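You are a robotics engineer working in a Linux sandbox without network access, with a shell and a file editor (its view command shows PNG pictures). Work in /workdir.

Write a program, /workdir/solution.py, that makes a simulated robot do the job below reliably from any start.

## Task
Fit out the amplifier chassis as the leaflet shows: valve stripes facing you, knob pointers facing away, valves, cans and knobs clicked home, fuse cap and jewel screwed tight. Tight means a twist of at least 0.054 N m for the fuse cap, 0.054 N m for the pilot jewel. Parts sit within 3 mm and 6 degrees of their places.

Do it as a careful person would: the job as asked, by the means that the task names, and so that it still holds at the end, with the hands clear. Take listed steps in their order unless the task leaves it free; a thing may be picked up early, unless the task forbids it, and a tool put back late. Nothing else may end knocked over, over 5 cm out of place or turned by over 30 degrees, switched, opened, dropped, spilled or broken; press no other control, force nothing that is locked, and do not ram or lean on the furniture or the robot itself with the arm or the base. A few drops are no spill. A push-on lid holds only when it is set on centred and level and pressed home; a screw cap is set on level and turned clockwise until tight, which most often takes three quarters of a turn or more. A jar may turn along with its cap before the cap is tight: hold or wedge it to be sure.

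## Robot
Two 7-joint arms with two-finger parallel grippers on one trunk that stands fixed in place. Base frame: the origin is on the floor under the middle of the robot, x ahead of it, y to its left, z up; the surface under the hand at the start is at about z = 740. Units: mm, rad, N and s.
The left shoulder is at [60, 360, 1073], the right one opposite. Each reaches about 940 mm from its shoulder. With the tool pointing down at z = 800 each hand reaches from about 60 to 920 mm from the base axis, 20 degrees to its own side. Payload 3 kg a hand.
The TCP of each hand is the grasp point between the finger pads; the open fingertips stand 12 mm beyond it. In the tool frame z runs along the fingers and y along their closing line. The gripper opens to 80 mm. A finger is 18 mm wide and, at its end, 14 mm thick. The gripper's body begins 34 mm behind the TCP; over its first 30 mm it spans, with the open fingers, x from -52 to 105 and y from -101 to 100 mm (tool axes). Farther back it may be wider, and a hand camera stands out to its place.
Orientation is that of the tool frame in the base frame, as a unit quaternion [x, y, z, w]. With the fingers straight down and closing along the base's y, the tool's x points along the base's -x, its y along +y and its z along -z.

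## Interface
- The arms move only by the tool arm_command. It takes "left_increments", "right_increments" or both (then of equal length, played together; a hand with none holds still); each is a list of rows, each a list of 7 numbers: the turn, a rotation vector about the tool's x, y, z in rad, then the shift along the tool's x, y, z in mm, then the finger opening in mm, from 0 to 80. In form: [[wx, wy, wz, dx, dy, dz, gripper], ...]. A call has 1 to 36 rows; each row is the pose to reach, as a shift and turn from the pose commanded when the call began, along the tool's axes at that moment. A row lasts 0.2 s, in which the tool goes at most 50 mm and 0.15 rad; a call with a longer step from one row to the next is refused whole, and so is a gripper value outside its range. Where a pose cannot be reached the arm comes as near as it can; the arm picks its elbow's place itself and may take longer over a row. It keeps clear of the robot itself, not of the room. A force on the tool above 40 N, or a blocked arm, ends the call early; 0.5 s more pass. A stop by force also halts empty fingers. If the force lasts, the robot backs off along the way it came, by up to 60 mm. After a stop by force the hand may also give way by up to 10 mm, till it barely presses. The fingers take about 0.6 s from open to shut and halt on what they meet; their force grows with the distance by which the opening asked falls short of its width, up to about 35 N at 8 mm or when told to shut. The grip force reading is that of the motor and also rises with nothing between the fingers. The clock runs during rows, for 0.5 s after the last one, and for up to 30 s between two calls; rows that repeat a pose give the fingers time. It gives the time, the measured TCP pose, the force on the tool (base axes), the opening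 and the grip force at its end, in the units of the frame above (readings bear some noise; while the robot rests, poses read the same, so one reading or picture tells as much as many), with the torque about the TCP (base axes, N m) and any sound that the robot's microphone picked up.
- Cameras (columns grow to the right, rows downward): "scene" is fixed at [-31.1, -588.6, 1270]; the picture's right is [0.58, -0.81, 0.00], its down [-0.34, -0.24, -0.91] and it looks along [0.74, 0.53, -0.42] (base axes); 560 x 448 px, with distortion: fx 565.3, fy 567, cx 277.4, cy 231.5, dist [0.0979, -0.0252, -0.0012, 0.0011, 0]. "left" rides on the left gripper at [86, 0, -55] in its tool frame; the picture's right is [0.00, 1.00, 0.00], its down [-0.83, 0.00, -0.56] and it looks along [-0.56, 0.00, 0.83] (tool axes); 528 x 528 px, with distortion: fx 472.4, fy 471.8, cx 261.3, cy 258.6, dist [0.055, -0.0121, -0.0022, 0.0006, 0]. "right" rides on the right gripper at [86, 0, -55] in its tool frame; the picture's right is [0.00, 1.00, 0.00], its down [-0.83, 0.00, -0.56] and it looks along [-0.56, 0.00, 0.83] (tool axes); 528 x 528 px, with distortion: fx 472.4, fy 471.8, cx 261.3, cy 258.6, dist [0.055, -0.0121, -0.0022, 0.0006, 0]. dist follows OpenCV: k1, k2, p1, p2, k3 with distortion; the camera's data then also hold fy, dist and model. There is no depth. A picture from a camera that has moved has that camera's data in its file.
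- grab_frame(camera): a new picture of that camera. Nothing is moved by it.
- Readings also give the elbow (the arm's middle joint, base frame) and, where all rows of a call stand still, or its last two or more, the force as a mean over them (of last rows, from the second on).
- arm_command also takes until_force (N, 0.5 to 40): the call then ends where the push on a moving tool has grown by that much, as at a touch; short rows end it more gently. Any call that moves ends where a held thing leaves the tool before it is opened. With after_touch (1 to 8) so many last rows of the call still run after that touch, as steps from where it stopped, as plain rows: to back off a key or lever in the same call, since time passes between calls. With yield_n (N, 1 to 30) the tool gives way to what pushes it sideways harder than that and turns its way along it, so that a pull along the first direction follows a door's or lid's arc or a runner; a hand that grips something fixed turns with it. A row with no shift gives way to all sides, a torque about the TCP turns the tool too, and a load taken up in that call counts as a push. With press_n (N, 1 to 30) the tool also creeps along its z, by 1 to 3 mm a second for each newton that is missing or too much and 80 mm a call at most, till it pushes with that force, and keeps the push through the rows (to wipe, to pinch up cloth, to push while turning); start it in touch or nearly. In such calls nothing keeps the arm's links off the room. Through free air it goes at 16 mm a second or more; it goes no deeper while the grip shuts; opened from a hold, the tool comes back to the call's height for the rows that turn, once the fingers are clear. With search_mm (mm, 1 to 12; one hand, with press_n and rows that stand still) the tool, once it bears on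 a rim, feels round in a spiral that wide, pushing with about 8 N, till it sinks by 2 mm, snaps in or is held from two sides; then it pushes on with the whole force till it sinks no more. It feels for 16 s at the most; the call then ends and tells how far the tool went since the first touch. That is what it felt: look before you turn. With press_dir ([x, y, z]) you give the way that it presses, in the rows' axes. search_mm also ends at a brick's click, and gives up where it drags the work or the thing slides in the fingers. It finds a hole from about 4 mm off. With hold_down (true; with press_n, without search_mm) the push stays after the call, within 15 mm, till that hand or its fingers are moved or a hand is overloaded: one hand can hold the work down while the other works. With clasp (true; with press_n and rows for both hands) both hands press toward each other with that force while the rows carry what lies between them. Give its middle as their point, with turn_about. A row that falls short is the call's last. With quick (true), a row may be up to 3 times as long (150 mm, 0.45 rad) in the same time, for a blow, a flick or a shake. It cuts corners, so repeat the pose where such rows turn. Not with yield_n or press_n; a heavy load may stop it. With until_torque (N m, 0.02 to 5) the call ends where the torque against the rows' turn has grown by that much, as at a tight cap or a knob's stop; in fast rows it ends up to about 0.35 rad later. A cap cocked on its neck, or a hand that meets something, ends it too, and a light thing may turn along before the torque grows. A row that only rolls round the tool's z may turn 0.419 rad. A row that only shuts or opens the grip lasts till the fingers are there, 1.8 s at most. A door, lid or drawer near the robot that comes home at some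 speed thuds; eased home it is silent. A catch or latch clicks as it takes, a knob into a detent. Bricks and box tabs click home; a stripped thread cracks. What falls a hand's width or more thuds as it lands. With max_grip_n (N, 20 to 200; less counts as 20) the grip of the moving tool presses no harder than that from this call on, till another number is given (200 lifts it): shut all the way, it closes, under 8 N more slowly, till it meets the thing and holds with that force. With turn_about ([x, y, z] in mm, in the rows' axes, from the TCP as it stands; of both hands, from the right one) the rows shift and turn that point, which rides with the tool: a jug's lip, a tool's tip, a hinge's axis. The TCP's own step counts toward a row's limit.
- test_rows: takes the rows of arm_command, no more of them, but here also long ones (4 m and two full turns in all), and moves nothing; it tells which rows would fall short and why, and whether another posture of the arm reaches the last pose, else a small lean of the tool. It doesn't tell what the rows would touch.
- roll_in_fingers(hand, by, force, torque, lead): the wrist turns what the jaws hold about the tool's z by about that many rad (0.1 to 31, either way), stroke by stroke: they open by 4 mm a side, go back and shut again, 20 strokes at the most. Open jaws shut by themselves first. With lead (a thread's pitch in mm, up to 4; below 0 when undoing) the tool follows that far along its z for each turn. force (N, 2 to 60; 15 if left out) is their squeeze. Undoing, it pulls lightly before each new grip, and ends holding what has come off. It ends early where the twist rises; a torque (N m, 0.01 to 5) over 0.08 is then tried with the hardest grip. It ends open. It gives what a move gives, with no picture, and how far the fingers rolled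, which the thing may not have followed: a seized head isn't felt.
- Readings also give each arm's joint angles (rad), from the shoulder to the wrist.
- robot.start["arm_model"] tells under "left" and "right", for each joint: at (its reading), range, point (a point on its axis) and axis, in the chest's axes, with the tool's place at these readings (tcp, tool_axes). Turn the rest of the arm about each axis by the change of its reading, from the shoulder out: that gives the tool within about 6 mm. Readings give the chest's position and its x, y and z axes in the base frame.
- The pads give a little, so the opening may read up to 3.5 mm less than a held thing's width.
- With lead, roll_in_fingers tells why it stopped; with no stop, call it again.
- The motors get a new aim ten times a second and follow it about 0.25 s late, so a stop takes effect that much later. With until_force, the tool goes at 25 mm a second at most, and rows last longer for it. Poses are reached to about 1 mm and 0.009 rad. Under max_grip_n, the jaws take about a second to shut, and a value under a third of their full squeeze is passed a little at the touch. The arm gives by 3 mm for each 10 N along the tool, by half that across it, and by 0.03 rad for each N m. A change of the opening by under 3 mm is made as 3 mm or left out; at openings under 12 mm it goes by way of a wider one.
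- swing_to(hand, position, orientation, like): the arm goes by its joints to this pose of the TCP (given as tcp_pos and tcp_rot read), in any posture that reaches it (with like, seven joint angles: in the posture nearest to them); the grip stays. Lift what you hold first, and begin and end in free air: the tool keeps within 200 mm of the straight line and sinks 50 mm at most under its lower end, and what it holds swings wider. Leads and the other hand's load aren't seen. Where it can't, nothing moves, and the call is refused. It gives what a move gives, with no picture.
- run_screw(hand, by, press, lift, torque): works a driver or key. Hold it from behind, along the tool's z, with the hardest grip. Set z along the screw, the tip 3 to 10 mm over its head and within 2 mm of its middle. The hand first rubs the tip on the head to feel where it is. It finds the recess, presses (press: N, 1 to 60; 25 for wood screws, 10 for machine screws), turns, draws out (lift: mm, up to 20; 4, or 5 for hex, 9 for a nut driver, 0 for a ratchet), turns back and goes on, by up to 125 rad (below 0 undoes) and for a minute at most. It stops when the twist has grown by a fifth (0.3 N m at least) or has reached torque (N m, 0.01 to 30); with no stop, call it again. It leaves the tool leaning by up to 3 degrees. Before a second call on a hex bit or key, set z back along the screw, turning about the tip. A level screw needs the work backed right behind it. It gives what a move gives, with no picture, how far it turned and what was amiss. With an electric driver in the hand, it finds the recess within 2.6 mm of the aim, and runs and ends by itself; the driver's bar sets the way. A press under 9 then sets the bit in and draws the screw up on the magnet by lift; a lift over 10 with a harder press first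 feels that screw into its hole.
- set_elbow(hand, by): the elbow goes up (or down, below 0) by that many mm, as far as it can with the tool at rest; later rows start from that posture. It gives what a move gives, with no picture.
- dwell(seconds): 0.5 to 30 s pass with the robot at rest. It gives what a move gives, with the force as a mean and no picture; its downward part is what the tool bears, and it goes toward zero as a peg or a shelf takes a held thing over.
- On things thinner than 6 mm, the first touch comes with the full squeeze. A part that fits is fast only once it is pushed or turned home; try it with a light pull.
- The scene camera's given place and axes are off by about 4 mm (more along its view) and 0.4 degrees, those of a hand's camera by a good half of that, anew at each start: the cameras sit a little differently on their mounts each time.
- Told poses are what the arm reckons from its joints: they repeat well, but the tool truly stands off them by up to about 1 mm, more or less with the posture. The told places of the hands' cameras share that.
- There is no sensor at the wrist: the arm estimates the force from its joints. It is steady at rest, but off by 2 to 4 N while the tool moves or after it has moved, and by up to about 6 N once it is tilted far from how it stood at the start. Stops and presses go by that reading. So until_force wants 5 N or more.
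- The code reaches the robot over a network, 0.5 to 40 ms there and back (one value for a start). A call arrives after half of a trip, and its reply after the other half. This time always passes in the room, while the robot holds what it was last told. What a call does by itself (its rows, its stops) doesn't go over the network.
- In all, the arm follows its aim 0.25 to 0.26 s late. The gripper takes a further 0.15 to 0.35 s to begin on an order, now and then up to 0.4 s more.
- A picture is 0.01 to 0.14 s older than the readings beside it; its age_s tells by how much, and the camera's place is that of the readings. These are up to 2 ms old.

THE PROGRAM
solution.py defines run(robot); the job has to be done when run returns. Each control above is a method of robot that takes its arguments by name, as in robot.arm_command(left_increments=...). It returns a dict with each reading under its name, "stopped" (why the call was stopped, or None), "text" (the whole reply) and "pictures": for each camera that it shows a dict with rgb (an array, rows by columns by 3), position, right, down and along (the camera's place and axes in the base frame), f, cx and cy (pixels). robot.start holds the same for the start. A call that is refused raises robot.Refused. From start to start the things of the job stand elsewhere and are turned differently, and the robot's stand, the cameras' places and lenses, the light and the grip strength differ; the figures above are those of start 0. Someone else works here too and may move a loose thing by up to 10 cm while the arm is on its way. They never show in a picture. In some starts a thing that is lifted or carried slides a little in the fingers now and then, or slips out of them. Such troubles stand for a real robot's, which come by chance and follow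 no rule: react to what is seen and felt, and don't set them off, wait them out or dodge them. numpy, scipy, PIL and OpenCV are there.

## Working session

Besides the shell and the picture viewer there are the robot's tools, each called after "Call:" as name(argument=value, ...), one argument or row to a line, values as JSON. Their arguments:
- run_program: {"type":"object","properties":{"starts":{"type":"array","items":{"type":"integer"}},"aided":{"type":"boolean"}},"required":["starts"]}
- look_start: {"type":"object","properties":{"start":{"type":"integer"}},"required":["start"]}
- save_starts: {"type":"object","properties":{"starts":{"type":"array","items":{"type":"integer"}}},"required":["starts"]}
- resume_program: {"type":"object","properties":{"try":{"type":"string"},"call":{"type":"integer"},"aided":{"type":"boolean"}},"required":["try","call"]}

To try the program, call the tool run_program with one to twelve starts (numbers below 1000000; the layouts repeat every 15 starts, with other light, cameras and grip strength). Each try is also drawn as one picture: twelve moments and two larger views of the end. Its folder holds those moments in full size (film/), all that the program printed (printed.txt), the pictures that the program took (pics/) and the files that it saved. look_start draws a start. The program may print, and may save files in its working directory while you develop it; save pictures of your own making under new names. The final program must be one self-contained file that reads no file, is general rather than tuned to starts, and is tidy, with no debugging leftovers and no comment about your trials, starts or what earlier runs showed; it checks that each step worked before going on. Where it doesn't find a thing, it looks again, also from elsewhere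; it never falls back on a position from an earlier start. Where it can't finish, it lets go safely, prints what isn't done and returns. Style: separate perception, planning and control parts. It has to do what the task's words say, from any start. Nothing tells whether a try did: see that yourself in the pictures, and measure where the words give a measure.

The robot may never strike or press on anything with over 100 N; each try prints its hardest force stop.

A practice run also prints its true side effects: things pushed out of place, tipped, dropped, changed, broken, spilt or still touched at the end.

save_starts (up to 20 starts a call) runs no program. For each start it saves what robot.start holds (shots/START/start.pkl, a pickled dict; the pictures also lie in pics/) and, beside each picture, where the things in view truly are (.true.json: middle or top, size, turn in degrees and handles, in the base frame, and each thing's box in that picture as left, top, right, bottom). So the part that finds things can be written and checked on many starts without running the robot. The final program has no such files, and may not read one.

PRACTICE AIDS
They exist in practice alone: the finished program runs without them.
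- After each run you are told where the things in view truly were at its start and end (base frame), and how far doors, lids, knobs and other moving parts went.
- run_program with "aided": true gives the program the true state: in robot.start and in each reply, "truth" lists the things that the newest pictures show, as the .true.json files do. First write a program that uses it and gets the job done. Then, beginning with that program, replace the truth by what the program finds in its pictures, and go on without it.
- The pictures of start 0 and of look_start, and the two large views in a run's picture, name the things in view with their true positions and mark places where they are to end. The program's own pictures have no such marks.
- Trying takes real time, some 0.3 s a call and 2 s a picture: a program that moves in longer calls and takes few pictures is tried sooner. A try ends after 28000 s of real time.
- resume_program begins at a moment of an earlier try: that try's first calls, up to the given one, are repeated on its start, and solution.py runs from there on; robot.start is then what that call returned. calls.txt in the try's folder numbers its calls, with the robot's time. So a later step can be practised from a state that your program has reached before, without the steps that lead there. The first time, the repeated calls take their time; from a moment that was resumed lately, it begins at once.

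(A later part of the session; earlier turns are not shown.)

```bash
cd /workdir/dev/src; cat 40_planning.py 42_grasps.py
```

```text
# =============================================================================
# Planning: the arms
# =============================================================================

class Chain:
    """Kinematics of one arm."""

    MARGIN = np.array([0.15, 0.15, 0.15, 0.05, 0.15, 0.12, 0.10])
    STRAIGHT_ELBOW = 0.7

    def __init__(self, model, chest):
        self.home = np.array(model["at"], float)
        self.low, self.high = np.array(model["range"], float).T + [self.MARGIN, -self.MARGIN]
        self.low[3] = self.STRAIGHT_ELBOW
        self.points = apply(chest, np.array(model["point"], float))
        self.axes = unit(np.array(model["axis"], float) @ chest[:3, :3].T)
        self.twists = np.zeros((7, 4, 4))
        self.twists[:, :3, :3], self.twists[:, :3, 3] = np.cross(np.eye(3), self.axes[:, None]), np.cross(self.points, self.axes)
        self.tool = chest @ frame(rotation(rotation_vector(np.array(model["tool_axes"], float).T)), model["tcp"])

    def forward(self, joints):
        """Tool poses, and a point on and the direction of each joint axis, for rows of joint angles."""
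        angles = (joints - self.home)[..., None, None]
        carried = np.eye(4) + np.sin(angles) * self.twists + (1 - np.cos(angles)) * (self.twists @ self.twists)
        for i in range(1, 7):
            carried[:, i] = carried[:, i - 1] @ carried[:, i]
        points, axes = (np.einsum("njik,jk->nji", carried[..., :3, :3], vectors) for vectors in (self.points, self.axes))
        return carried[:, 6] @ self.tool, points + origin(carried), axes

    def solve(self, goals, seed, steps=24, rewind=True):
        """Joint angles for tool poses, and which of them are in reach.

        With rewind the wrist may be unwound by a whole turn to stay in its range."""
        joints = np.broadcast_to(seed, (len(goals), 7)).copy()
        for step in range(steps + 1):
            tools, points, axes = self.forward(joints)
            error = np.c_[(origin(goals) - origin(tools)) / 300, rotation_vector(goals @ inverse(tools))]
            if step == steps:
                break
            jacobian = np.concatenate([np.cross(axes, origin(tools)[:, None] - points) / 300, axes], 2)
            span = (2 * joints - self.low - self.high) / (self.high - self.low)
            relax = -0.3 * span ** 5 * [1, 1, 1, 0, 1, 1, 0]
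            relax[:, 2] += 0.15 * (0.6 * joints[:, 0] - joints[:, 2])
            relax *= step < steps - 4
            rest = error - np.einsum("nji,nj->ni", jacobian, relax)
            normal = np.einsum("nji,njk->nik", jacobian, jacobian) + 1e-3 * np.eye(6)
            move = relax + (jacobian @ np.linalg.solve(normal, rest[..., None]))[..., 0]
            joints = self.untwisted(joints + move / np.maximum(abs(move).max(1, keepdims=True) / 0.5, 1))
            joints[:, :6] = np.clip(joints[:, :6], self.low[:6], self.high[:6])
        if rewind:
            middle = (self.low[6] + self.high[6]) / 2
            joints[:, 6] = middle + np.radians(wrap(np.degrees(joints[:, 6] - middle)))
        reached = (length(error[:, :3]) < 0.3 / 300) & (length(error[:, 3:]) < 0.004)
        return joints, reached & (joints[:, 6] > self.low[6]) & (joints[:, 6] < self.high[6])

    @staticmethod
    def untwisted(joints):
        """Of the two sets of shoulder angles that give the same posture, the one whose first angle is the smaller."""
        other = np.array(joints)
        other[..., 1], other[..., [0, 2]] = -joints[..., 1], np.radians(wrap(np.degrees(joints[..., [0, 2]]) + 180))
        return np.where(abs(joints[..., :1]) < np.pi / 2, joints, other)

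    def strain(self, joints):
        """A cost that grows as joints come near their limits."""
        return np.sum(((2 * joints - self.low - self.high) / (self.high - self.low)) ** 8, -1)

    def links(self, joints):
        """Centres of spheres of LINK_RADIUS that cover the wrist and the forearm."""
        points = self.forward(joints)[1]
        fractions = np.linspace(0, 1, 6)[:, None]
        return points[:, None, 5] + fractions * (points[:, None, 3] - points[:, None, 5])


LINK_RADIUS = 68.0


@cache
def finger_points(opening):
    return bunched(np.concatenate([solid.surface(5 if solid.half[0] < 9.5 else 9) for solid in fingers(opening)]))


def hand_points(opening):
    return np.r_[HAND_POINTS, finger_points(round(opening))]


def travel_paths(chain, start, joints, goal, goal_joints):
    """Ways from start to goal, the shortest first, each as closely spaced poses and joint guesses."""
    direct = max(abs(goal_joints - joints).max() / 0.08, gap(start, goal)[0] / 15, 1)
    fractions = np.linspace(0, 1, int(np.ceil(direct)) + 1)
    guesses = joints + fractions[:, None] * (goal_joints - joints)
    swung = chain.forward(guesses)[0]
    swung = swung @ blend(inverse(swung[0]) @ start, inverse(swung[-1]) @ goal, fractions)
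    straight = frame(swung[:, :3, :3], origin(blend(start, goal, fractions)))
    yield straight, guesses
    yield swung, guesses
    top = max(origin(start)[2], origin(goal)[2])
    for rise, back in ((0, 0), (40, 0), (90, 0), (40, 70), (150, 0), (100, 120), (220, 60)):
        for middle in (straight, swung):
            raised = shift(-back, 0, np.maximum(top + rise - origin(middle)[:, 2], 0)) @ middle
            up = blend(start, raised[0], np.linspace(0, 1, int(gap(start, raised[0])[0] / 15) + 2)[:-1])
            down = blend(raised[-1], goal, np.linspace(0, 1, int(gap(goal, raised[-1])[0] / 15) + 2)[1:])
            yield np.r_[up, raised, down], np.r_[[joints] * len(up), guesses, [goal_joints] * len(down)]


def paced(path, speed, turn_speed):
    """The poses of a path after its first, respaced to one for each row of a command (speeds are per row)."""
    distances, angles = gap(path[:-1], path[1:])
    clock = np.r_[0, np.cumsum(np.maximum(np.maximum(distances / speed, angles / turn_speed), 1e-6))]
    ticks = np.linspace(0, clock[-1], int(np.ceil(clock[-1])) + 1)[1:]
    index = np.clip(np.searchsorted(clock, ticks) - 1, 0, len(path) - 2)
    return blend(path[index], path[index + 1], (ticks - clock[index]) / np.diff(clock)[index])


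def plan_looks(arm, target, distance, tilt, azimuth, roll, obstacles):
    """Tool poses whose camera looks at a target, about as wished, and what each falls short of the wish.

    The camera leans from the vertical towards the azimuth; its roll is free if None."""
    farther, steeper, aside, rolled = grid((1, 1.25, 1.6), (0, -12, -25, 10), (0, -25, 25, -55, 55), np.arange(-180, 180, 45))
    lean = turn(Z, azimuth + aside) @ turn(Y, tilt + steeper) @ turn(Z, (roll or 0) + rolled - azimuth - aside)
    cameras = shift(*target) @ lean @ shift(z=distance * farther) @ frame_along(-Z, Y, np.zeros(3))
    cost = 4 * (farther - 1) + abs(steeper) / 12 + abs(aside) / 25 + (roll is not None) * abs(rolled) / 30
    screens = [solid for solid in obstacles if isinstance(solid, Solid) and solid.distance(np.array([target]))[0] > 0]
    for point in target + circle(10, np.array([0, 120, 240])):
        cost += 2 * np.any([solid.blocks(point, origin(cameras)) for solid in screens], 0)
    tools = cameras @ inverse(arm.mount)
    clear = clearance(tools, moving_points(arm), obstacles, 25) > 20
    return tools[clear], cost[clear]


def grasp_poses(stations, pitches, rolls):
    """Tool poses in a part's frame, the pads closing across its axis at the given heights.

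    At pitch 0 the fingers come from the top, at 90 from the side with the camera towards the
    bottom.  At roll 0 the camera (or the whole hand, when pitched) is on the side of the mark."""
    return shift(z=stations) @ turn(Z, rolls) @ turn(Y, pitches) @ FLIP @ shift(z=-PAD_MIDDLE)


def hand_solids(tool, opening):
    return [solid.at(tool) for solid in HAND_BODY + fingers(opening)]


def link_solids(chain, joints):
    wrist, *_, elbow = chain.links(joints[None])[0]
    half = length(elbow - wrist) / 2 + LINK_RADIUS * 0.8
    return [Solid(frame_along(elbow - wrist, X, (wrist + elbow) / 2), (LINK_RADIUS, LINK_RADIUS, half), True)]


def arm_solids(arm):
    """What an arm takes up as it stands, with the part that it holds."""
    load = arm.part.solids(arm.pose @ arm.part.grip) if arm.part else []
    return hand_solids(arm.pose, arm.opening) + link_solids(arm.chain, arm.joints) + load


def moving_points(arm):
    """Points of a hand and of the part that it holds, in the tool frame."""
    if arm.part is None:
        return hand_points(arm.jaws)
    return np.r_[hand_points(arm.part.kind.width), apply(arm.part.grip, arm.part.kind.points)]


def postures(arm, goals, obstacles, *onward):
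    """Joint angles for tool poses, and their cost, which is higher near poses that have failed before.

    It is infinite if a link would touch, or if the goal or the onward poses that go with it are out of reach."""
    joints, reached = arm.chain.solve(goals, arm.joints)
    if not reached.all():
        second, found = arm.chain.solve(goals[~reached], arm.chain.home)
        joints[~reached], reached[~reached] = second, found
    for poses in onward:
        reached &= arm.chain.solve(poses, joints, 10, rewind=False)[1]
    reached &= cloud_clearance(arm.chain.links(joints), obstacles, LINK_RADIUS + 20) > LINK_RADIUS + 5
    cost = arm.chain.strain(joints) + 0.25 * abs(joints - arm.joints).max(1)
    for failed in arm.failed:
        distances, angles = gap(failed, goals)
        cost += 4 * np.exp(-(distances / 70) ** 2 - (angles / 20) ** 2)
    return joints, np.where(reached, cost, np.inf)


def plan_travel(arm, goal, goal_joints, obstacles):
    """A path to the goal that keeps clear of the obstacles, if possible well clear, and the room along it; or None."""
    points, narrow = moving_points(arm), None
    ends = clearance(np.array([arm.pose, goal]), points, obstacles)[:, None] - 1.5
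    for path, guesses in travel_paths(arm.chain, arm.pose, arm.joints, goal, goal_joints) if ends[1] > -2.5 else ():
        room, from_ends = clearance(path, points, obstacles), np.array([gap(end, path)[0] for end in (arm.pose, goal)])
        wide, passable = (np.all(room > np.minimum(most, (ends + slope * from_ends).min(0))) for most, slope in ((12, 0.15), (5, 0.02)))
        if not (wide or passable and not narrow):
            continue
        joints, reached = arm.chain.solve(path, guesses, 12, rewind=False)
        links = cloud_clearance(arm.chain.links(joints), obstacles, LINK_RADIUS + 1)
        stays_in_reach = reached[min(reached.argmax(), 8, len(path) - 1):].all()
        if stays_in_reach and abs(np.diff(joints[1:, 3:], axis=0)).max(initial=0) < 0.45 and links.min() > min(LINK_RADIUS - 5, links[0] - 3):
            if wide:
                return path, room
            narrow = path, room
    return narrow


def meeting_poses(holder, guest, visit):
    """Poses for a part at which its holder and the visiting hand both point inwards and down."""
    ways = {holder.side: axis(inverse(holder.part.grip)), guest.side: axis(visit)}
    across = unit(ways["right"] - ways["left"])
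    opposed = angle_between(ways["right"], ways["left"]) > 150
    upright = frame_along(across, X if opposed else ways["right"] + ways["left"], np.zeros(3))
    level = frame_along(Y, -Z, np.zeros(3)) @ inverse(upright)
    pitches = np.arange(0, 360, 60) if opposed else (0, 30, 60)
    x, y, z, yaw, lean, pitch = grid([-110], [-40], (110, 160, 230), (-25, 0, 25), (-25, 0, 25), pitches)
    y = y + 0.5 * origin(holder.base)[1] + 40
    middle = (origin(visit) * Z + origin(inverse(holder.part.grip)) * Z) / 2
    poses = shift(x, y, z) @ turn(Z, yaw) @ turn(X, lean) @ turn(Y, -pitch) @ level @ shift(*-middle)
    return poses, z / 100 + (abs(yaw) + abs(lean)) / 100


def plan_meetings(holder, guest, visit, standoff, opening, obstacles):
    """Tool poses for both hands, the best pair first, from which the guest can visit the held part."""
    poses, cost = meeting_poses(holder, guest, visit)
    poses = np.r_[poses, [holder.pose @ holder.part.grip]]
    cost = np.r_[cost, origin(poses[-1])[2] / 100 - 1.5]
    holds, visits = poses @ inverse(holder.part.grip), poses @ visit
    hold_joints, hold_cost = postures(holder, holds, obstacles, holds @ shift(z=-standoff))
    visit_joints, visit_cost = postures(guest, visits, obstacles, visits @ shift(z=-standoff))
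    cost = cost + hold_cost + 1.2 * visit_cost
    for i in np.argsort(cost)[:np.isfinite(cost).sum()]:
        links = guest.chain.links(visit_joints[i:i + 1])
        if (clearance(holds[i] @ shift(z=[0, -standoff]), moving_points(holder), obstacles).min() > 15
                and clearance(visits[i] @ shift(z=[0, -standoff]), hand_points(opening), obstacles).min() > 15
                and cloud_clearance(links, link_solids(holder.chain, hold_joints[i]), 200)[0] > LINK_RADIUS + 15):
            yield holds[i], visits[i] @ shift(z=-standoff)



# =============================================================================
# Planning: grasps
# =============================================================================

STANDOFF = 50.0
PLAY = 12.0             # by how much the jaws are wider than a part when they come or go


def hand_room(tools, opening, obstacles, enough=12.0, floor=0.0):
    """Clearance of a hand at tool poses, its body needing more than its fingers; exact only above the floor."""
    room = clearance(tools, finger_points(round(opening)), obstacles, enough)
    left = room > floor
    room[left] = np.minimum(room[left], clearance(tools[left], HAND_POINTS, obstacles, enough + 1) - 1)
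    return room


def approach_room(tools, opening, obstacles, enough=12.0, floor=0.0):
    """Clearance of a hand on its straight way in to tool poses."""
    room = np.full(len(tools), enough)
    for back in (0, 10, 22, 36, STANDOFF):
        left = room > floor
        room[left] = np.minimum(room[left], hand_room(tools[left] @ shift(z=-back), opening, obstacles, enough, floor))
    return room


def outside_hand(kind, grasps):
    return grasps[clearance(grasps, HAND_POINTS, kind.body) > 4]


@cache
def final_grasps(kind):
    """Grasps in which a part can be fitted, and the hand's camera sees its mark."""
    if kind is KNOB:
        return grasp_poses(*grid([kind.crown], (0, 12, 20, 28), np.arange(0, 360, 30)))
    rolls = (0, -12, 12, -25, 25, -38, 38) if kind in MARKED else np.arange(0, 360, 30)
    return grasp_poses(*grid([kind.crown], [0], rolls))


def is_final(kind, grasp):
    """Whether a grasp is near enough to a final one."""
    station = apply(grasp, Z * PAD_MIDDLE)[2] - kind.crown
    pitch, roll = np.degrees(np.arctan2([-grasp[2, 0], grasp[0, 1]], [-grasp[2, 2], -grasp[1, 1]]))
    return -12 < station < 8 and -15 < pitch < (36 if kind is KNOB else 15) and (kind.family != "valve" or abs(roll) < 50)


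def plan_seating(arm, seat, grip, obstacles, floor=0.5):
    """The tool pose that best puts a part so gripped on its seat, and how far it can be screwed from there; or None."""
    yaws = np.zeros(1) if seat.kind in MARKED else np.arange(360.0, 0.0, -5.0)
    tools = seat.pose @ turn(Z, yaws) @ inverse(grip)
    room = hand_room(tools, seat.kind.width + 8, obstacles, 8)
    if room.max() < floor or not is_final(seat.kind, inverse(grip)):
        return None
    joints, strain = postures(arm, tools, obstacles, shift(z=seat.entry + 25) @ tools)
    costs = np.where(room > floor, strain + 5 / np.maximum(room, floor), np.inf)
    for stroke in (120, 90, 60, 30) if seat.fastening == SCREWED else (0,):
        window = (np.arange(len(yaws))[:, None] + np.arange(stroke // 5 + 1)) % len(yaws)
        smooth = abs(np.diff(joints[window], axis=1)).max((1, 2), initial=0) < 0.5
        worst = np.where(smooth, costs[window].max(1), np.inf)
        if worst.min() < (4 if stroke > 30 else np.inf):
            return tools[worst.argmin()], stroke
    return None


def share_part(kind, held, visits):
    """Clearance between a hand that holds a part and then leaves, and another that comes to each of some grasps."""
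    opening = kind.width + PLAY
    room = approach_room(visits, opening, hand_solids(held, opening), floor=2)
    for back in (20, STANDOFF):
        left = room > 2
        room[left] = np.minimum(room[left], hand_room(visits[left], opening, hand_solids(held @ shift(z=-back), opening), floor=2))
    return room


@cache
def relay_grasps(kind):
    """Grasps in which a long part is passed on (the final ones first), and which pairs of them go together."""
    rolls, foot = np.arange(0, 360, 45), kind.waists[0]
    others = [grasp_poses(*grid([kind.crown], (0, -90), rolls)), grasp_poses(*grid([foot], (90, 135, 180), rolls))]
    grasps = np.concatenate([final_grasps(kind), outside_hand(kind, np.concatenate(others))])
    return grasps, np.array([share_part(kind, grasp, grasps) > 3 for grasp in grasps])


def upright_attitudes(kind, grasp):
    """Tilts and poses in which a hand can leave a part on the ground so that it comes to stand."""
    righting = unit(np.cross(axis(grasp), -Z))
    for tilt in (0, 10, 20) if kind.family == "small" else (0,):
        tilted = turn(righting, tilt)
        tilted = shift(z=-kind.lowest_line(tilted)[:, 2].min()) @ tilted
        if angle_between(axis(tilted @ grasp), -Z) < 58 and apply(tilted @ grasp, hand_points(kind.width + PLAY))[..., 2].min() > 1:
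            yield tilt, tilted


class Routes:
    """For one seat: which final grasps each arm can use, and how many handovers other grasps are from them."""

    def __init__(self, arms, seat, obstacles):
        self.kind, finals = seat.kind, final_grasps(seat.kind)
        tried = finals if seat.kind in MARKED else finals[:1]
        self.usable = {arm.side: np.resize([bool(plan_seating(arm, seat, inverse(grasp), obstacles, 2)) for grasp in tried], len(finals))
                       for arm in arms}
        self.by_hand = seat.kind.length > 60
        if self.by_hand:
            self.grasps, pairs = relay_grasps(seat.kind)
            self.steps = {side: np.r_[np.where(usable, 0.0, np.inf), np.full(len(self.grasps) - len(finals), np.inf)]
                          for side, usable in self.usable.items()}
            for side, other in [("left", "right"), ("right", "left")] * 3:
                self.steps[side] = np.minimum(self.steps[side], 1 + np.where(pairs, self.steps[other], np.inf).min(1))

    def visits(self, guest, held):
        """Grasps for the guest to take over a held part, the best first, and the handovers that they cost."""
        room = share_part(self.kind, held, self.grasps)
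        cost = np.where(room > 3, 1 + self.steps[guest.side] + 1 / np.maximum(room, 3), np.inf) + np.arange(len(room)) / 1000
        order = np.argsort(cost)[:np.isfinite(cost).sum()]
        return self.grasps[order], cost[order]

    def effort(self, arm, guest, part, grasp):
        """Roughly how many changes of grip lie between picking a part in this grasp and fitting it."""
        known, askew = part.marked or self.kind not in MARKED, gap(final_grasps(self.kind), grasp)[1]
        if known and is_final(self.kind, grasp) and self.usable[arm.side][askew.argmin()]:
            return askew.min() / 20
        if not self.by_hand:
            return 1.5 + min((tilt for tilt, _ in upright_attitudes(self.kind, grasp)), default=60) / 20
        guesses = [0] if known else (0, 50, -50)
        return np.mean([min(self.visits(guest, turn(Z, -guess) @ grasp)[1].min(initial=9), 9) for guess in guesses])


def pick_grasps(part, skews):
    """Grasps from above for a part as it lies or stands, and how much less sure each is than the best.

    Jaws that come skewed turn the part square to themselves as they shut."""
    kind = part.kind
    up = inverse(part.pose)[:3, :3] @ Z
    facing_up = np.degrees(np.arctan2(up[1], up[0]))
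    if kind.family == "small":
        pitches, backs = (12, 20, 28, 36, 44, 52, 62, 75, 90, 105, 120), (0, 2.5, 5.5)
    else:
        pitches, backs = (30, 45, 60, 75, 90, 105, 120, 135), (0, 3, 5.5)
    if stands(part.pose):
        rolls = np.arange(0, 360, 30 if kind.family == "small" else 15)
        stations, pitches = [kind.crown, kind.crown + 5, *[w for w in kind.waists if w > 40]], [0, *pitches[:4]]
    else:
        rolls, stations = facing_up + np.arange(-40, 41, 10), kind.waists
    station, pitch, roll, back, skew, mirrored = grid(stations, pitches, rolls, backs, skews, (0, 1))
    grasps = grasp_poses(station, pitch * (1 - 2 * mirrored), roll + 180 * mirrored) @ shift(z=-back) @ turn(Z, skew)
    lean = angle_between(axis(part.pose @ grasps), -Z)
    sideways = np.degrees(np.arcsin(np.clip(abs((part.pose @ grasps)[:, 2, 1]), 0, 1)))
    overhang = np.maximum(abs(station - kind.length / 2) - (kind.length / 2 - 14), 0) * (kind.length > 60)
    doubt = back / 3.5 + abs(skew) / 8 + (lean / 50) ** 2 + sideways / 25 + overhang / 6 + 0.8 * (stands(part.pose) & (station > kind.crown))
    keep = (lean < 62) & ~((pitch == 0) & (mirrored == 1))
    keep[keep] = clearance(grasps[keep], HAND_POINTS, kind.body) > 4
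    return grasps[keep], doubt[keep]


@dataclass
class Pick:
    arm: object
    part: Part
    grasp: np.ndarray
    opening: float
    cost: float
    effort: float


def clear_grasps(part, obstacles, skews=(0,)):
    """The grasps for which the hand has room, the surest first, with their openings and costs."""
    grasps, doubt = pick_grasps(part, skews)
    tools = part.pose @ grasps
    ground = [solid for solid in obstacles if solid in (TABLE, MAT)]
    others = [solid for solid in obstacles if solid not in ground and solid.distance(part.middle[None])[0] < 330]
    shuts = clearance(tools, finger_points(round(part.kind.width)), others + ground, 1) > 0
    costs, openings = np.full(len(grasps), np.inf), np.zeros(len(grasps))
    for play in (14, 9, 5):
        opening, left = part.kind.width + play, np.flatnonzero(shuts & (costs > doubt + 6 / (play / 2)))
        above = hand_room(tools[left], opening, ground, 4)
        left, above = left[above > 0.6], above[above > 0.6]
        room = np.minimum(approach_room(tools[left], opening, others, 7, 0.8), play / 2 - 11 * abs(grasps[left, 2, 1]))
        cost = np.where(room > 0.8, doubt[left] + 6 / np.maximum(room, 0.8) + 1 / (above + 0.5), np.inf)
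        better = cost < costs[left]
        costs[left[better]], openings[left[better]] = cost[better], opening
    order = np.argsort(costs)[:np.isfinite(costs).sum()]
    return grasps[order], openings[order], costs[order]


def plan_pick(arms, part, obstacles, effort):
    """The best way for either arm to pick a part up, or None."""
    found = clear_grasps(part, obstacles)
    if found[2].min(initial=np.inf) > 7 and not stands(part.pose):
        found = clear_grasps(part, obstacles, (0, -12, 12))
    grasps, openings, costs = (column[:250] for column in found)
    if not len(grasps):
        return None
    tools, best = part.pose @ grasps, None
    for arm, guest in (arms, arms[::-1]):
        total = costs + 0.6 * postures(arm, tools, obstacles, tools @ shift(z=-STANDOFF), shift(z=STANDOFF) @ tools)[1]
        for i in np.argsort(total)[:60 if part.kind.length > 60 else None]:
            if total[i] < (best.cost if best else np.inf):
                changes = effort(arm, guest, part, grasps[i])
                if best is None or total[i] + 1.2 * changes < best.cost:
                    best = Pick(arm, part, grasps[i], openings[i], total[i] + 1.2 * changes, changes)
    return best
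```

```bash
cd /workdir/dev/src; cat 44_moves.py 50_control.py 55_bench.py
```

```text
# =============================================================================
# Planning: dragging and setting down
# =============================================================================

def inset(points, level):
    """How far points lie inside the outline of what has its top at this level."""
    support = min(SUPPORTS, key=lambda solid: abs(origin(solid.pose)[2] + solid.half[2] - level))
    return (support.half[:2] - abs(points - origin(support.pose))[..., :2]).min(-1)


def free_drags(part, obstacles):
    """Moves (along and across its axis) that a part can make on the ground, the shortest first, and their frame."""
    about = frame_along(Z, axis(part.pose), part.middle)
    distances, level, moves = np.arange(0.0, 110.0, 4.0), ground_level(part.middle), []
    for direction in circle(1, np.add.outer((0, 180), (0, -7, 7, -15, 15, -30, 30, -60, 60, 90)).ravel()):
        steps = distances[:, None] * (about[:3, :3] @ direction)
        room = clearance(shift(*(steps + 2.5 * Z).T) @ part.pose, part.kind.points, obstacles, 5)
        inside = inset(part.middle + steps, level)
        free = np.logical_and.accumulate((room > min(room[0], 0) - 1.5) & (inside > min(inside[0], 18) - 1))
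        moves += [distances[i] * direction for i in (3, 5, 8, 11, 15, 20, 26) if free[i]]
    return sorted(moves, key=lambda move: length(move * [1, 1.6, 0])), about


def plan_drag(arms, part, obstacles):
    """How to drag a part with the shut fingers to where it can be picked: an arm and tool poses, or None.

    Across its axis the part rolls, and goes half as far as the fingers: so it is moved only a little at a time."""
    moves, about = free_drags(part, obstacles)
    best_cost, best = np.inf, None
    for move in moves:
        cost = length(move) / 25
        if cost > best_cost - 1.5:
            break
        cost += clear_grasps(Part(part.kind, shift(*about[:3, :3] @ move) @ part.pose), obstacles)[2].min(initial=np.inf)
        if cost < best_cost:
            stroke = plan_drag_stroke(arms, part, about, move * min(1, 13 / max(abs(move[1]), 1e-6)), obstacles)
            best_cost, best = (cost, stroke) if stroke else (best_cost, best)
    return best


def plan_drag_stroke(arms, part, about, move, obstacles):
    """The arm that best drags a part by this move, and its poses at the start and at the end; or None."""
    offset, yaw, lean = grid(np.array([0, -0.25, 0.25]) * part.kind.length, np.arange(0, 360, 15), (0, -20, 20))
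    spots = apply(part.pose, part.kind.middle + offset[:, None] * Z) + Z * part.kind.width / 2 - about[:3, 1] * move[1] / 2
    starts = shift(*spots.T) @ turn(Z, yaw) @ turn(Y, lean) @ FLIP @ shift(z=-12)
    travel = about[:3, :3] @ (move * [1, 2, 0])
    room = np.min([hand_room(shift(*travel * done) @ starts, 0, obstacles) for done in np.linspace(0, 1, 5)], 0)
    cost = 12 / np.maximum(room, 0.1) + abs(offset) / 15 + abs(lean) / 20
    best_cost, best, starts, cost = np.inf, None, starts[room > 2], cost[room > 2]
    for arm in arms if len(starts) else ():
        total = cost + postures(arm, starts, obstacles, shift(z=STANDOFF) @ starts, shift(*travel) @ starts)[1]
        if total.min() < best_cost:
            best_cost, best = total.min(), (arm, starts[total.argmin()], shift(*travel) @ starts[total.argmin()])
    return best


def resting_poses(part, obstacles):
    """Ways to leave the held part, the handiest first: upright if the grip allows it, lying, or with one end raised.

    Each is a stack of poses in the open, with their costs."""
    kind, tool = part.kind, inverse(part.grip)
    others = [solid for solid in obstacles if solid not in (TABLE, MAT)]
    spots = np.stack(grid(np.arange(-140, 221, 20), np.arange(-340, 341, 20), [MAT_LEVEL]), -1)
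    spots = spots[cloud_clearance(spots[:, None] + 12 * Z, others, 50) > kind.width / 2 + 12]
    yaws = turn(Z, np.arange(0, 360, 30))

    def spread(attitude):
        poses = (shift(*spots.T)[:, None] @ yaws @ attitude).reshape(-1, 4, 4)
        room = np.minimum(clearance(poses, kind.points, others, 70), inset(apply(poses, [0 * Z, kind.length * Z]), MAT_LEVEL).min(1) + 5)
        return poses[room > 12], 40 / room[room > 12]

    for _, attitude in upright_attitudes(kind, tool):
        holders = holder_poses(kind)
        if len(holders):
            holders = holders[clearance(shift(z=18) @ holders, kind.points, obstacles) > 1]
            yield (holders[:, None] @ yaws).reshape(-1, 4, 4), np.zeros(len(yaws) * len(holders))
        else:
            yield spread(attitude)
    lying = inverse(frame_along((0.3 * tool[:3, 0] - axis(tool)) * [1, 1, 0], Z, kind.middle))
    for tilt in (0, 12, 24):
        tilted = turn(Y, tilt * np.sign(axis(tool)[2])) @ lying
        yield spread(shift(z=-kind.lowest_line(tilted)[:, 2].min()) @ tilted)


def plan_set_down(arm, arms, obstacles, effort):
    """The pose at which the held part is best left to be picked up again (if effort is given), or None."""
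    part, others = arm.part, [solid for solid in obstacles if solid not in (TABLE, MAT)]
    for poses, costs in resting_poses(part, obstacles):
        tools = poses @ inverse(part.grip)
        clear = clearance(tools, hand_points(part.kind.width + PLAY), [MAT], 2) > -4
        clear[clear] = approach_room(tools[clear], part.kind.width + PLAY, others, floor=5) > 5
        if clear.any():
            poses, tools = poses[clear], tools[clear]
            costs = costs[clear] + postures(arm, tools, obstacles, shift(z=STANDOFF) @ tools, tools @ shift(z=-STANDOFF))[1]
            if np.isfinite(costs).any():
                return best_to_pick(part, poses, costs, arms, obstacles, effort) if effort else poses[costs.argmin()]
    return None


def best_to_pick(part, poses, costs, arms, obstacles, effort):
    """Of some cheap and unlike poses for a part, the one from which it is best picked up again."""
    best_cost, best = np.inf, None
    for _ in range(8):
        i = costs.argmin()
        if not np.isfinite(costs[i]) or best_cost < 4:
            break
        pick = plan_pick(arms, Part(part.kind, poses[i], marked=part.marked), obstacles, effort)
        total = pick.cost + 2 * pick.effort if pick else 50
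        if total < best_cost:
            best_cost, best = total, poses[i]
        distances, angles = gap(poses[i], poses)
        costs = np.where((distances < 120) & (angles < 50), np.inf, costs)
    return best


# =============================================================================
# Control: one arm
# =============================================================================

class Trouble(Exception):
    """A step did not work out."""


class Lost(Trouble):
    """A part is not where it was thought to be."""


class Arm:
    """One arm with its gripper and camera."""

    MOST_ROWS = 36
    GIVE = 0.35         # mm by which the arm gives way to each newton along the tool

    def __init__(self, robot, side):
        self.robot, self.side, self.reading = robot, side, robot.start
        self.base, self.jaws, self.mount, self.mat_tone = np.eye(4), WIDE_OPEN, CAMERA, None
        self.chain, self.part, self.sounds = None, None, []
        self.failed = []        # poses at which steps for the present seat have gone wrong
        self.reckon_from(np.eye(4))

    def reckon_from(self, place):
        """Makes this pose the origin of all poses that the arm takes and tells."""
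        start = self.robot.start
        self.base = inverse(place) @ self.base
        chest = frame(np.array(start["chest axes"], float).T, start["chest position"])
        self.chain = Chain(start["arm_model"][self.side], self.base @ chest)

    def read(self, name):
        return np.array(self.reading[f"{self.side}_{name}"], float)

    @property
    def pose(self):
        return self.base @ frame(Rotation.from_quat(self.read("tcp_rot")).as_matrix(), self.read("tcp_pos"))

    @property
    def joints(self):
        return Chain.untwisted(self.read("joint angles"))

    @property
    def opening(self):
        return float(self.read("opening"))

    @property
    def force(self):
        return self.base[:3, :3] @ self.read("force")

    def command(self, poses, **options):
        """Sends one row for each pose; tells whether all of them ran."""
        for first in range(0, len(poses), self.MOST_ROWS):
            chunk = poses[first:first + self.MOST_ROWS]
            steps = inverse(self.pose) @ chunk
            rows = np.c_[rotation_vector(steps), origin(steps), np.full(len(chunk), self.jaws)]
            try:
                self.reading = self.robot.arm_command(**{f"{self.side}_increments": rows.tolist()}, **options)
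            except self.robot.Refused as refusal:
                raise Trouble(f"a move of the {self.side} arm was refused: {refusal}") from refusal
            self.sounds += [line for line in self.reading["text"].splitlines() if line.startswith("heard")]
            if self.part and not self.jaws and self.opening < 2.5:
                kind, self.part = self.part.kind, None
                raise Lost(f"the {kind.name} left the {self.side} hand")
            distance, angle = gap(chunk[-1], self.pose)
            if self.reading["stopped"] or distance > 12 or angle > 4:
                return False
        return True

    def follow(self, path, speed=40.0, turn_speed=7.0, **options):
        """Goes through the poses of a path after its first, which is about where the tool is."""
        return self.command(paced(np.r_[[self.pose], path[1:]], speed, turn_speed), **options)

    def move(self, goal, speed=40.0, turn_speed=7.0, **options):
        return self.follow(np.array([self.pose, goal]), speed, turn_speed, **options)

    def reach(self, goal, speed=15.0, within=0.25):
        """Moves to a pose in free air, and trims what is left over."""
        for _ in range(3):
            distance, angle = gap(self.pose, goal)
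            if (distance < within and angle < within) or not self.move(goal, speed, 5.0):
                break
        return gap(self.pose, goal)[0] < 2.5

    def feel(self, goal, force, speed=5.0):
        """Moves towards a pose until something is in the way, and tells how far short of it that was."""
        for _ in range(4):
            before = gap(self.pose, goal)[0]
            if self.move(goal, speed, until_force=force) or before - gap(self.pose, goal)[0] < 1.0:
                break
        return gap(self.pose, goal)[0]

    def stay(self, rows=1, **options):
        return self.command(np.array([self.pose] * rows), **options)

    def set_jaws(self, opening, **options):
        self.jaws = float(min(opening, WIDE_OPEN))
        self.stay(**options)

    def press(self, force, path=None, **options):
        """Pushes straight down, standing or along a path, and then takes the load off again."""
        self.command(np.array([self.pose] * 8) if path is None else path, press_n=force, press_dir=(-self.pose[2, :3]).tolist(), **options)
        print('   pressing', self.force, np.round(self.read("wrist_torque"), 2).tolist())  #D
        self.move(shift(z=self.GIVE * np.clip(self.force[2], 0, force)) @ self.pose, 2.5, until_force=5)

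    def picture(self):
        return self.robot.grab_frame(camera=self.side)["pictures"][self.side]


# =============================================================================
# Control: moving about the bench and looking at it
# =============================================================================

class Bench:
    """Both arms, and what they know of the things in front of them."""

    PARKS = {"left": shift(380, 560, 1050) @ turn(Y, 180), "right": shift(380, -480, 1050) @ turn(Y, 180)}
    UNEXPLORED = [Solid.box((200, -2000, 0), (2000, 2000, 900)), Solid.box((640, -2000, 0), (2000, 2000, 1030))]
    OVERVIEWS = [(610, 60), (520, -80), (520, 200), (700, 200), (700, -80)]
    SURVEY = {"right": [(-150, -90), (-110, -310), (0, -340), (110, -310)],
              "left": [(-150, 110), (-110, 350), (10, 380), (120, 320)]}

    def __init__(self, robot):
        self.arms = [Arm(robot, side) for side in ("right", "left")]
        self.scene = None

    def other(self, arm):
        return self.arms[arm is self.arms[0]]

    def obstacles(self, arm, *without):
        return (self.scene.obstacles(*without) if self.scene else self.UNEXPLORED) + arm_solids(self.other(arm))

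    def travel(self, arm, goals, costs=0.0, detour=True):
        """Takes a hand to the best of some poses to which there is a way, if need be by way of its parking place."""
        obstacles, goals = self.obstacles(arm), np.reshape(goals, (-1, 4, 4))
        for _ in range(3 if len(goals) else 0):
            joints, effort = postures(arm, goals, obstacles)
            order = np.argsort(effort + costs)[:min(np.isfinite(effort).sum(), 6)]
            way = next(filter(None, (plan_travel(arm, goals[i], joints[i], obstacles) for i in order)), None)
            if way:
                path, room = way
                room = ndimage.minimum_filter1d(room, 3)[1:]
                if arm.follow(path, np.clip(1.3 * room, 7, 40), np.clip(0.4 * room, 3, 7)):
                    return
                print('travel short', arm.side, np.round(gap(path[-1], arm.pose)), np.round(arm.joints, 2).tolist())  #D
                if arm.reading["stopped"]:
                    raise Trouble(f"the {arm.side} arm was stopped on its way")
            if len(order) and detour and not self.parked(arm):
                print('detour', arm.side)  #D
                self.park(arm)
            elif not way:
                break
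        if len(goals) == 1:
            arm.failed.append(goals[0])
        raise Trouble(f"the {arm.side} arm has no way to go")

    def parked(self, arm):
        return gap(arm.pose, arm.base @ self.PARKS[arm.side])[0] < 70

    def park(self, arm):
        if not self.parked(arm):
            yaws, rises = grid((0, -45, 45, -90, 90), (0, 60))
            places = shift(z=rises) @ arm.base @ self.PARKS[arm.side] @ turn(Z, yaws)
            self.travel(arm, places, abs(yaws) / 60 + rises / 60, detour=False)

    def view(self, arm):
        hands = [solid.at(arm.pose) for solid in fingers(arm.opening)]
        other = self.other(arm)
        hands += hand_solids(other.pose, other.opening) + link_solids(other.chain, other.joints)
        return View(arm.picture(), arm.pose, arm.mount, hands, CHASSIS if self.scene else (), arm.mat_tone)

    def look(self, arm, target, distance, tilt=0.0, azimuth=180.0, roll=None, without=()):
        """A view of a target from about the wished side, in a list that is empty if the arm cannot get there."""
        goals, costs = plan_looks(arm, np.array(target, float), distance, tilt, azimuth, roll, self.obstacles(arm, *without))
        try:
            self.travel(arm, goals, costs)
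        except Trouble:
            return []
        return [self.view(arm)]

    def find_chassis(self):
        """Makes the chassis the origin of all poses."""
        for arm, around in itertools.product(self.arms, self.OVERVIEWS):
            self.park(self.other(arm))
            for view in self.look(arm, (*around, TABLE_HEIGHT - TABLE_LEVEL), 450, 20, roll=0):
                chassis = find_chassis(view, around)
                if chassis is not None:
                    for each in self.arms:
                        each.reckon_from(chassis)
                    self.scene = Scene()
                    return
        raise Trouble("the chassis is nowhere to be seen")

    def calibrate(self, arm):
        """Measures where the arm's camera sits on its hand, and where the chassis stands for this arm."""
        own = 1 if arm.side == "left" else -1
        angles = [(34, 180, 0), (34, 230, 50), (34, 130, -50), (8, 180, 0), (25, 180 - own * 90, -own * 90),
                  (12, 180 - own * 20, 180), (48, 180 - own * 20, -own * 20)]
        views = []
        for distance in (270, 320):
            for angle in angles:
                views += self.look(arm, (30, 20, SOCKET_TOP + 1), distance, *angle)
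            found = calibrate(views, np.eye(4))
            if found:
                arm.mount = found[0]
                return arm.reckon_from(found[1])
        raise Trouble(f"the {arm.side} camera could not be calibrated")

    def survey_views(self, arm, tilt=0.0):
        self.park(self.other(arm))
        views = [view for spot in self.SURVEY[arm.side] for view in self.look(arm, (*spot, MAT_LEVEL + 1), 370, tilt)]
        if views and arm.mat_tone is None:
            arm.mat_tone = measure_mat_tone(views)
        for view in views:
            view.mat_tone = arm.mat_tone
        return views

    def explore(self):
        """Finds the chassis, calibrates both arms on it, and finds the parts."""
        self.find_chassis()
        views = []
        for arm in self.arms:
            self.park(self.other(arm))
            self.calibrate(arm)
            views += self.survey_views(arm)
        self.scene.update(views, survey=True)

    def survey(self, tilt):
        self.scene.update([view for arm in self.arms for view in self.survey_views(arm, tilt)], survey=True)

    def inspect(self, arm, part):
        """Looks closely at a part from two sides, and returns it as it is then found."""
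        self.park(self.other(arm))
        along = 90.0 if stands(part.pose) else heading(frame_along(Z, axis(part.pose), part.middle))
        side = along + (90 if part.kind.family == "valve" or stands(part.pose) else 0)
        distance = 140 + 0.4 * part.kind.length
        views = [view for azimuth in (side, side + 180) for view in self.look(arm, part.middle + 6 * Z, distance, 35, azimuth, without=[part])]
        if not views:
            raise Trouble(f"the {part.kind.name} cannot be looked at")
        found = [fresh for fresh in self.scene.update(views) if fresh.kind is part.kind]
        if not found:
            found = self.look_around(arm, part)
        nearest = min(found, key=lambda fresh: length(fresh.middle - part.middle))
        if length(nearest.middle - part.middle) > 25:
            raise Trouble(f"the {part.kind.name} has been moved")
        nearest.read_mark(views)
        return nearest

    def look_around(self, arm, part):
        """Searches the surroundings of the place where a part was."""
        views = [view for azimuth in (130, 230) for view in self.look(arm, part.middle + 6 * Z, 320, 15, azimuth)]
        found = [fresh for fresh in self.scene.update(views) if fresh.kind is part.kind]
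        if not found:
            raise Lost(f"the {part.kind.name} is not where it was")
        return found
```

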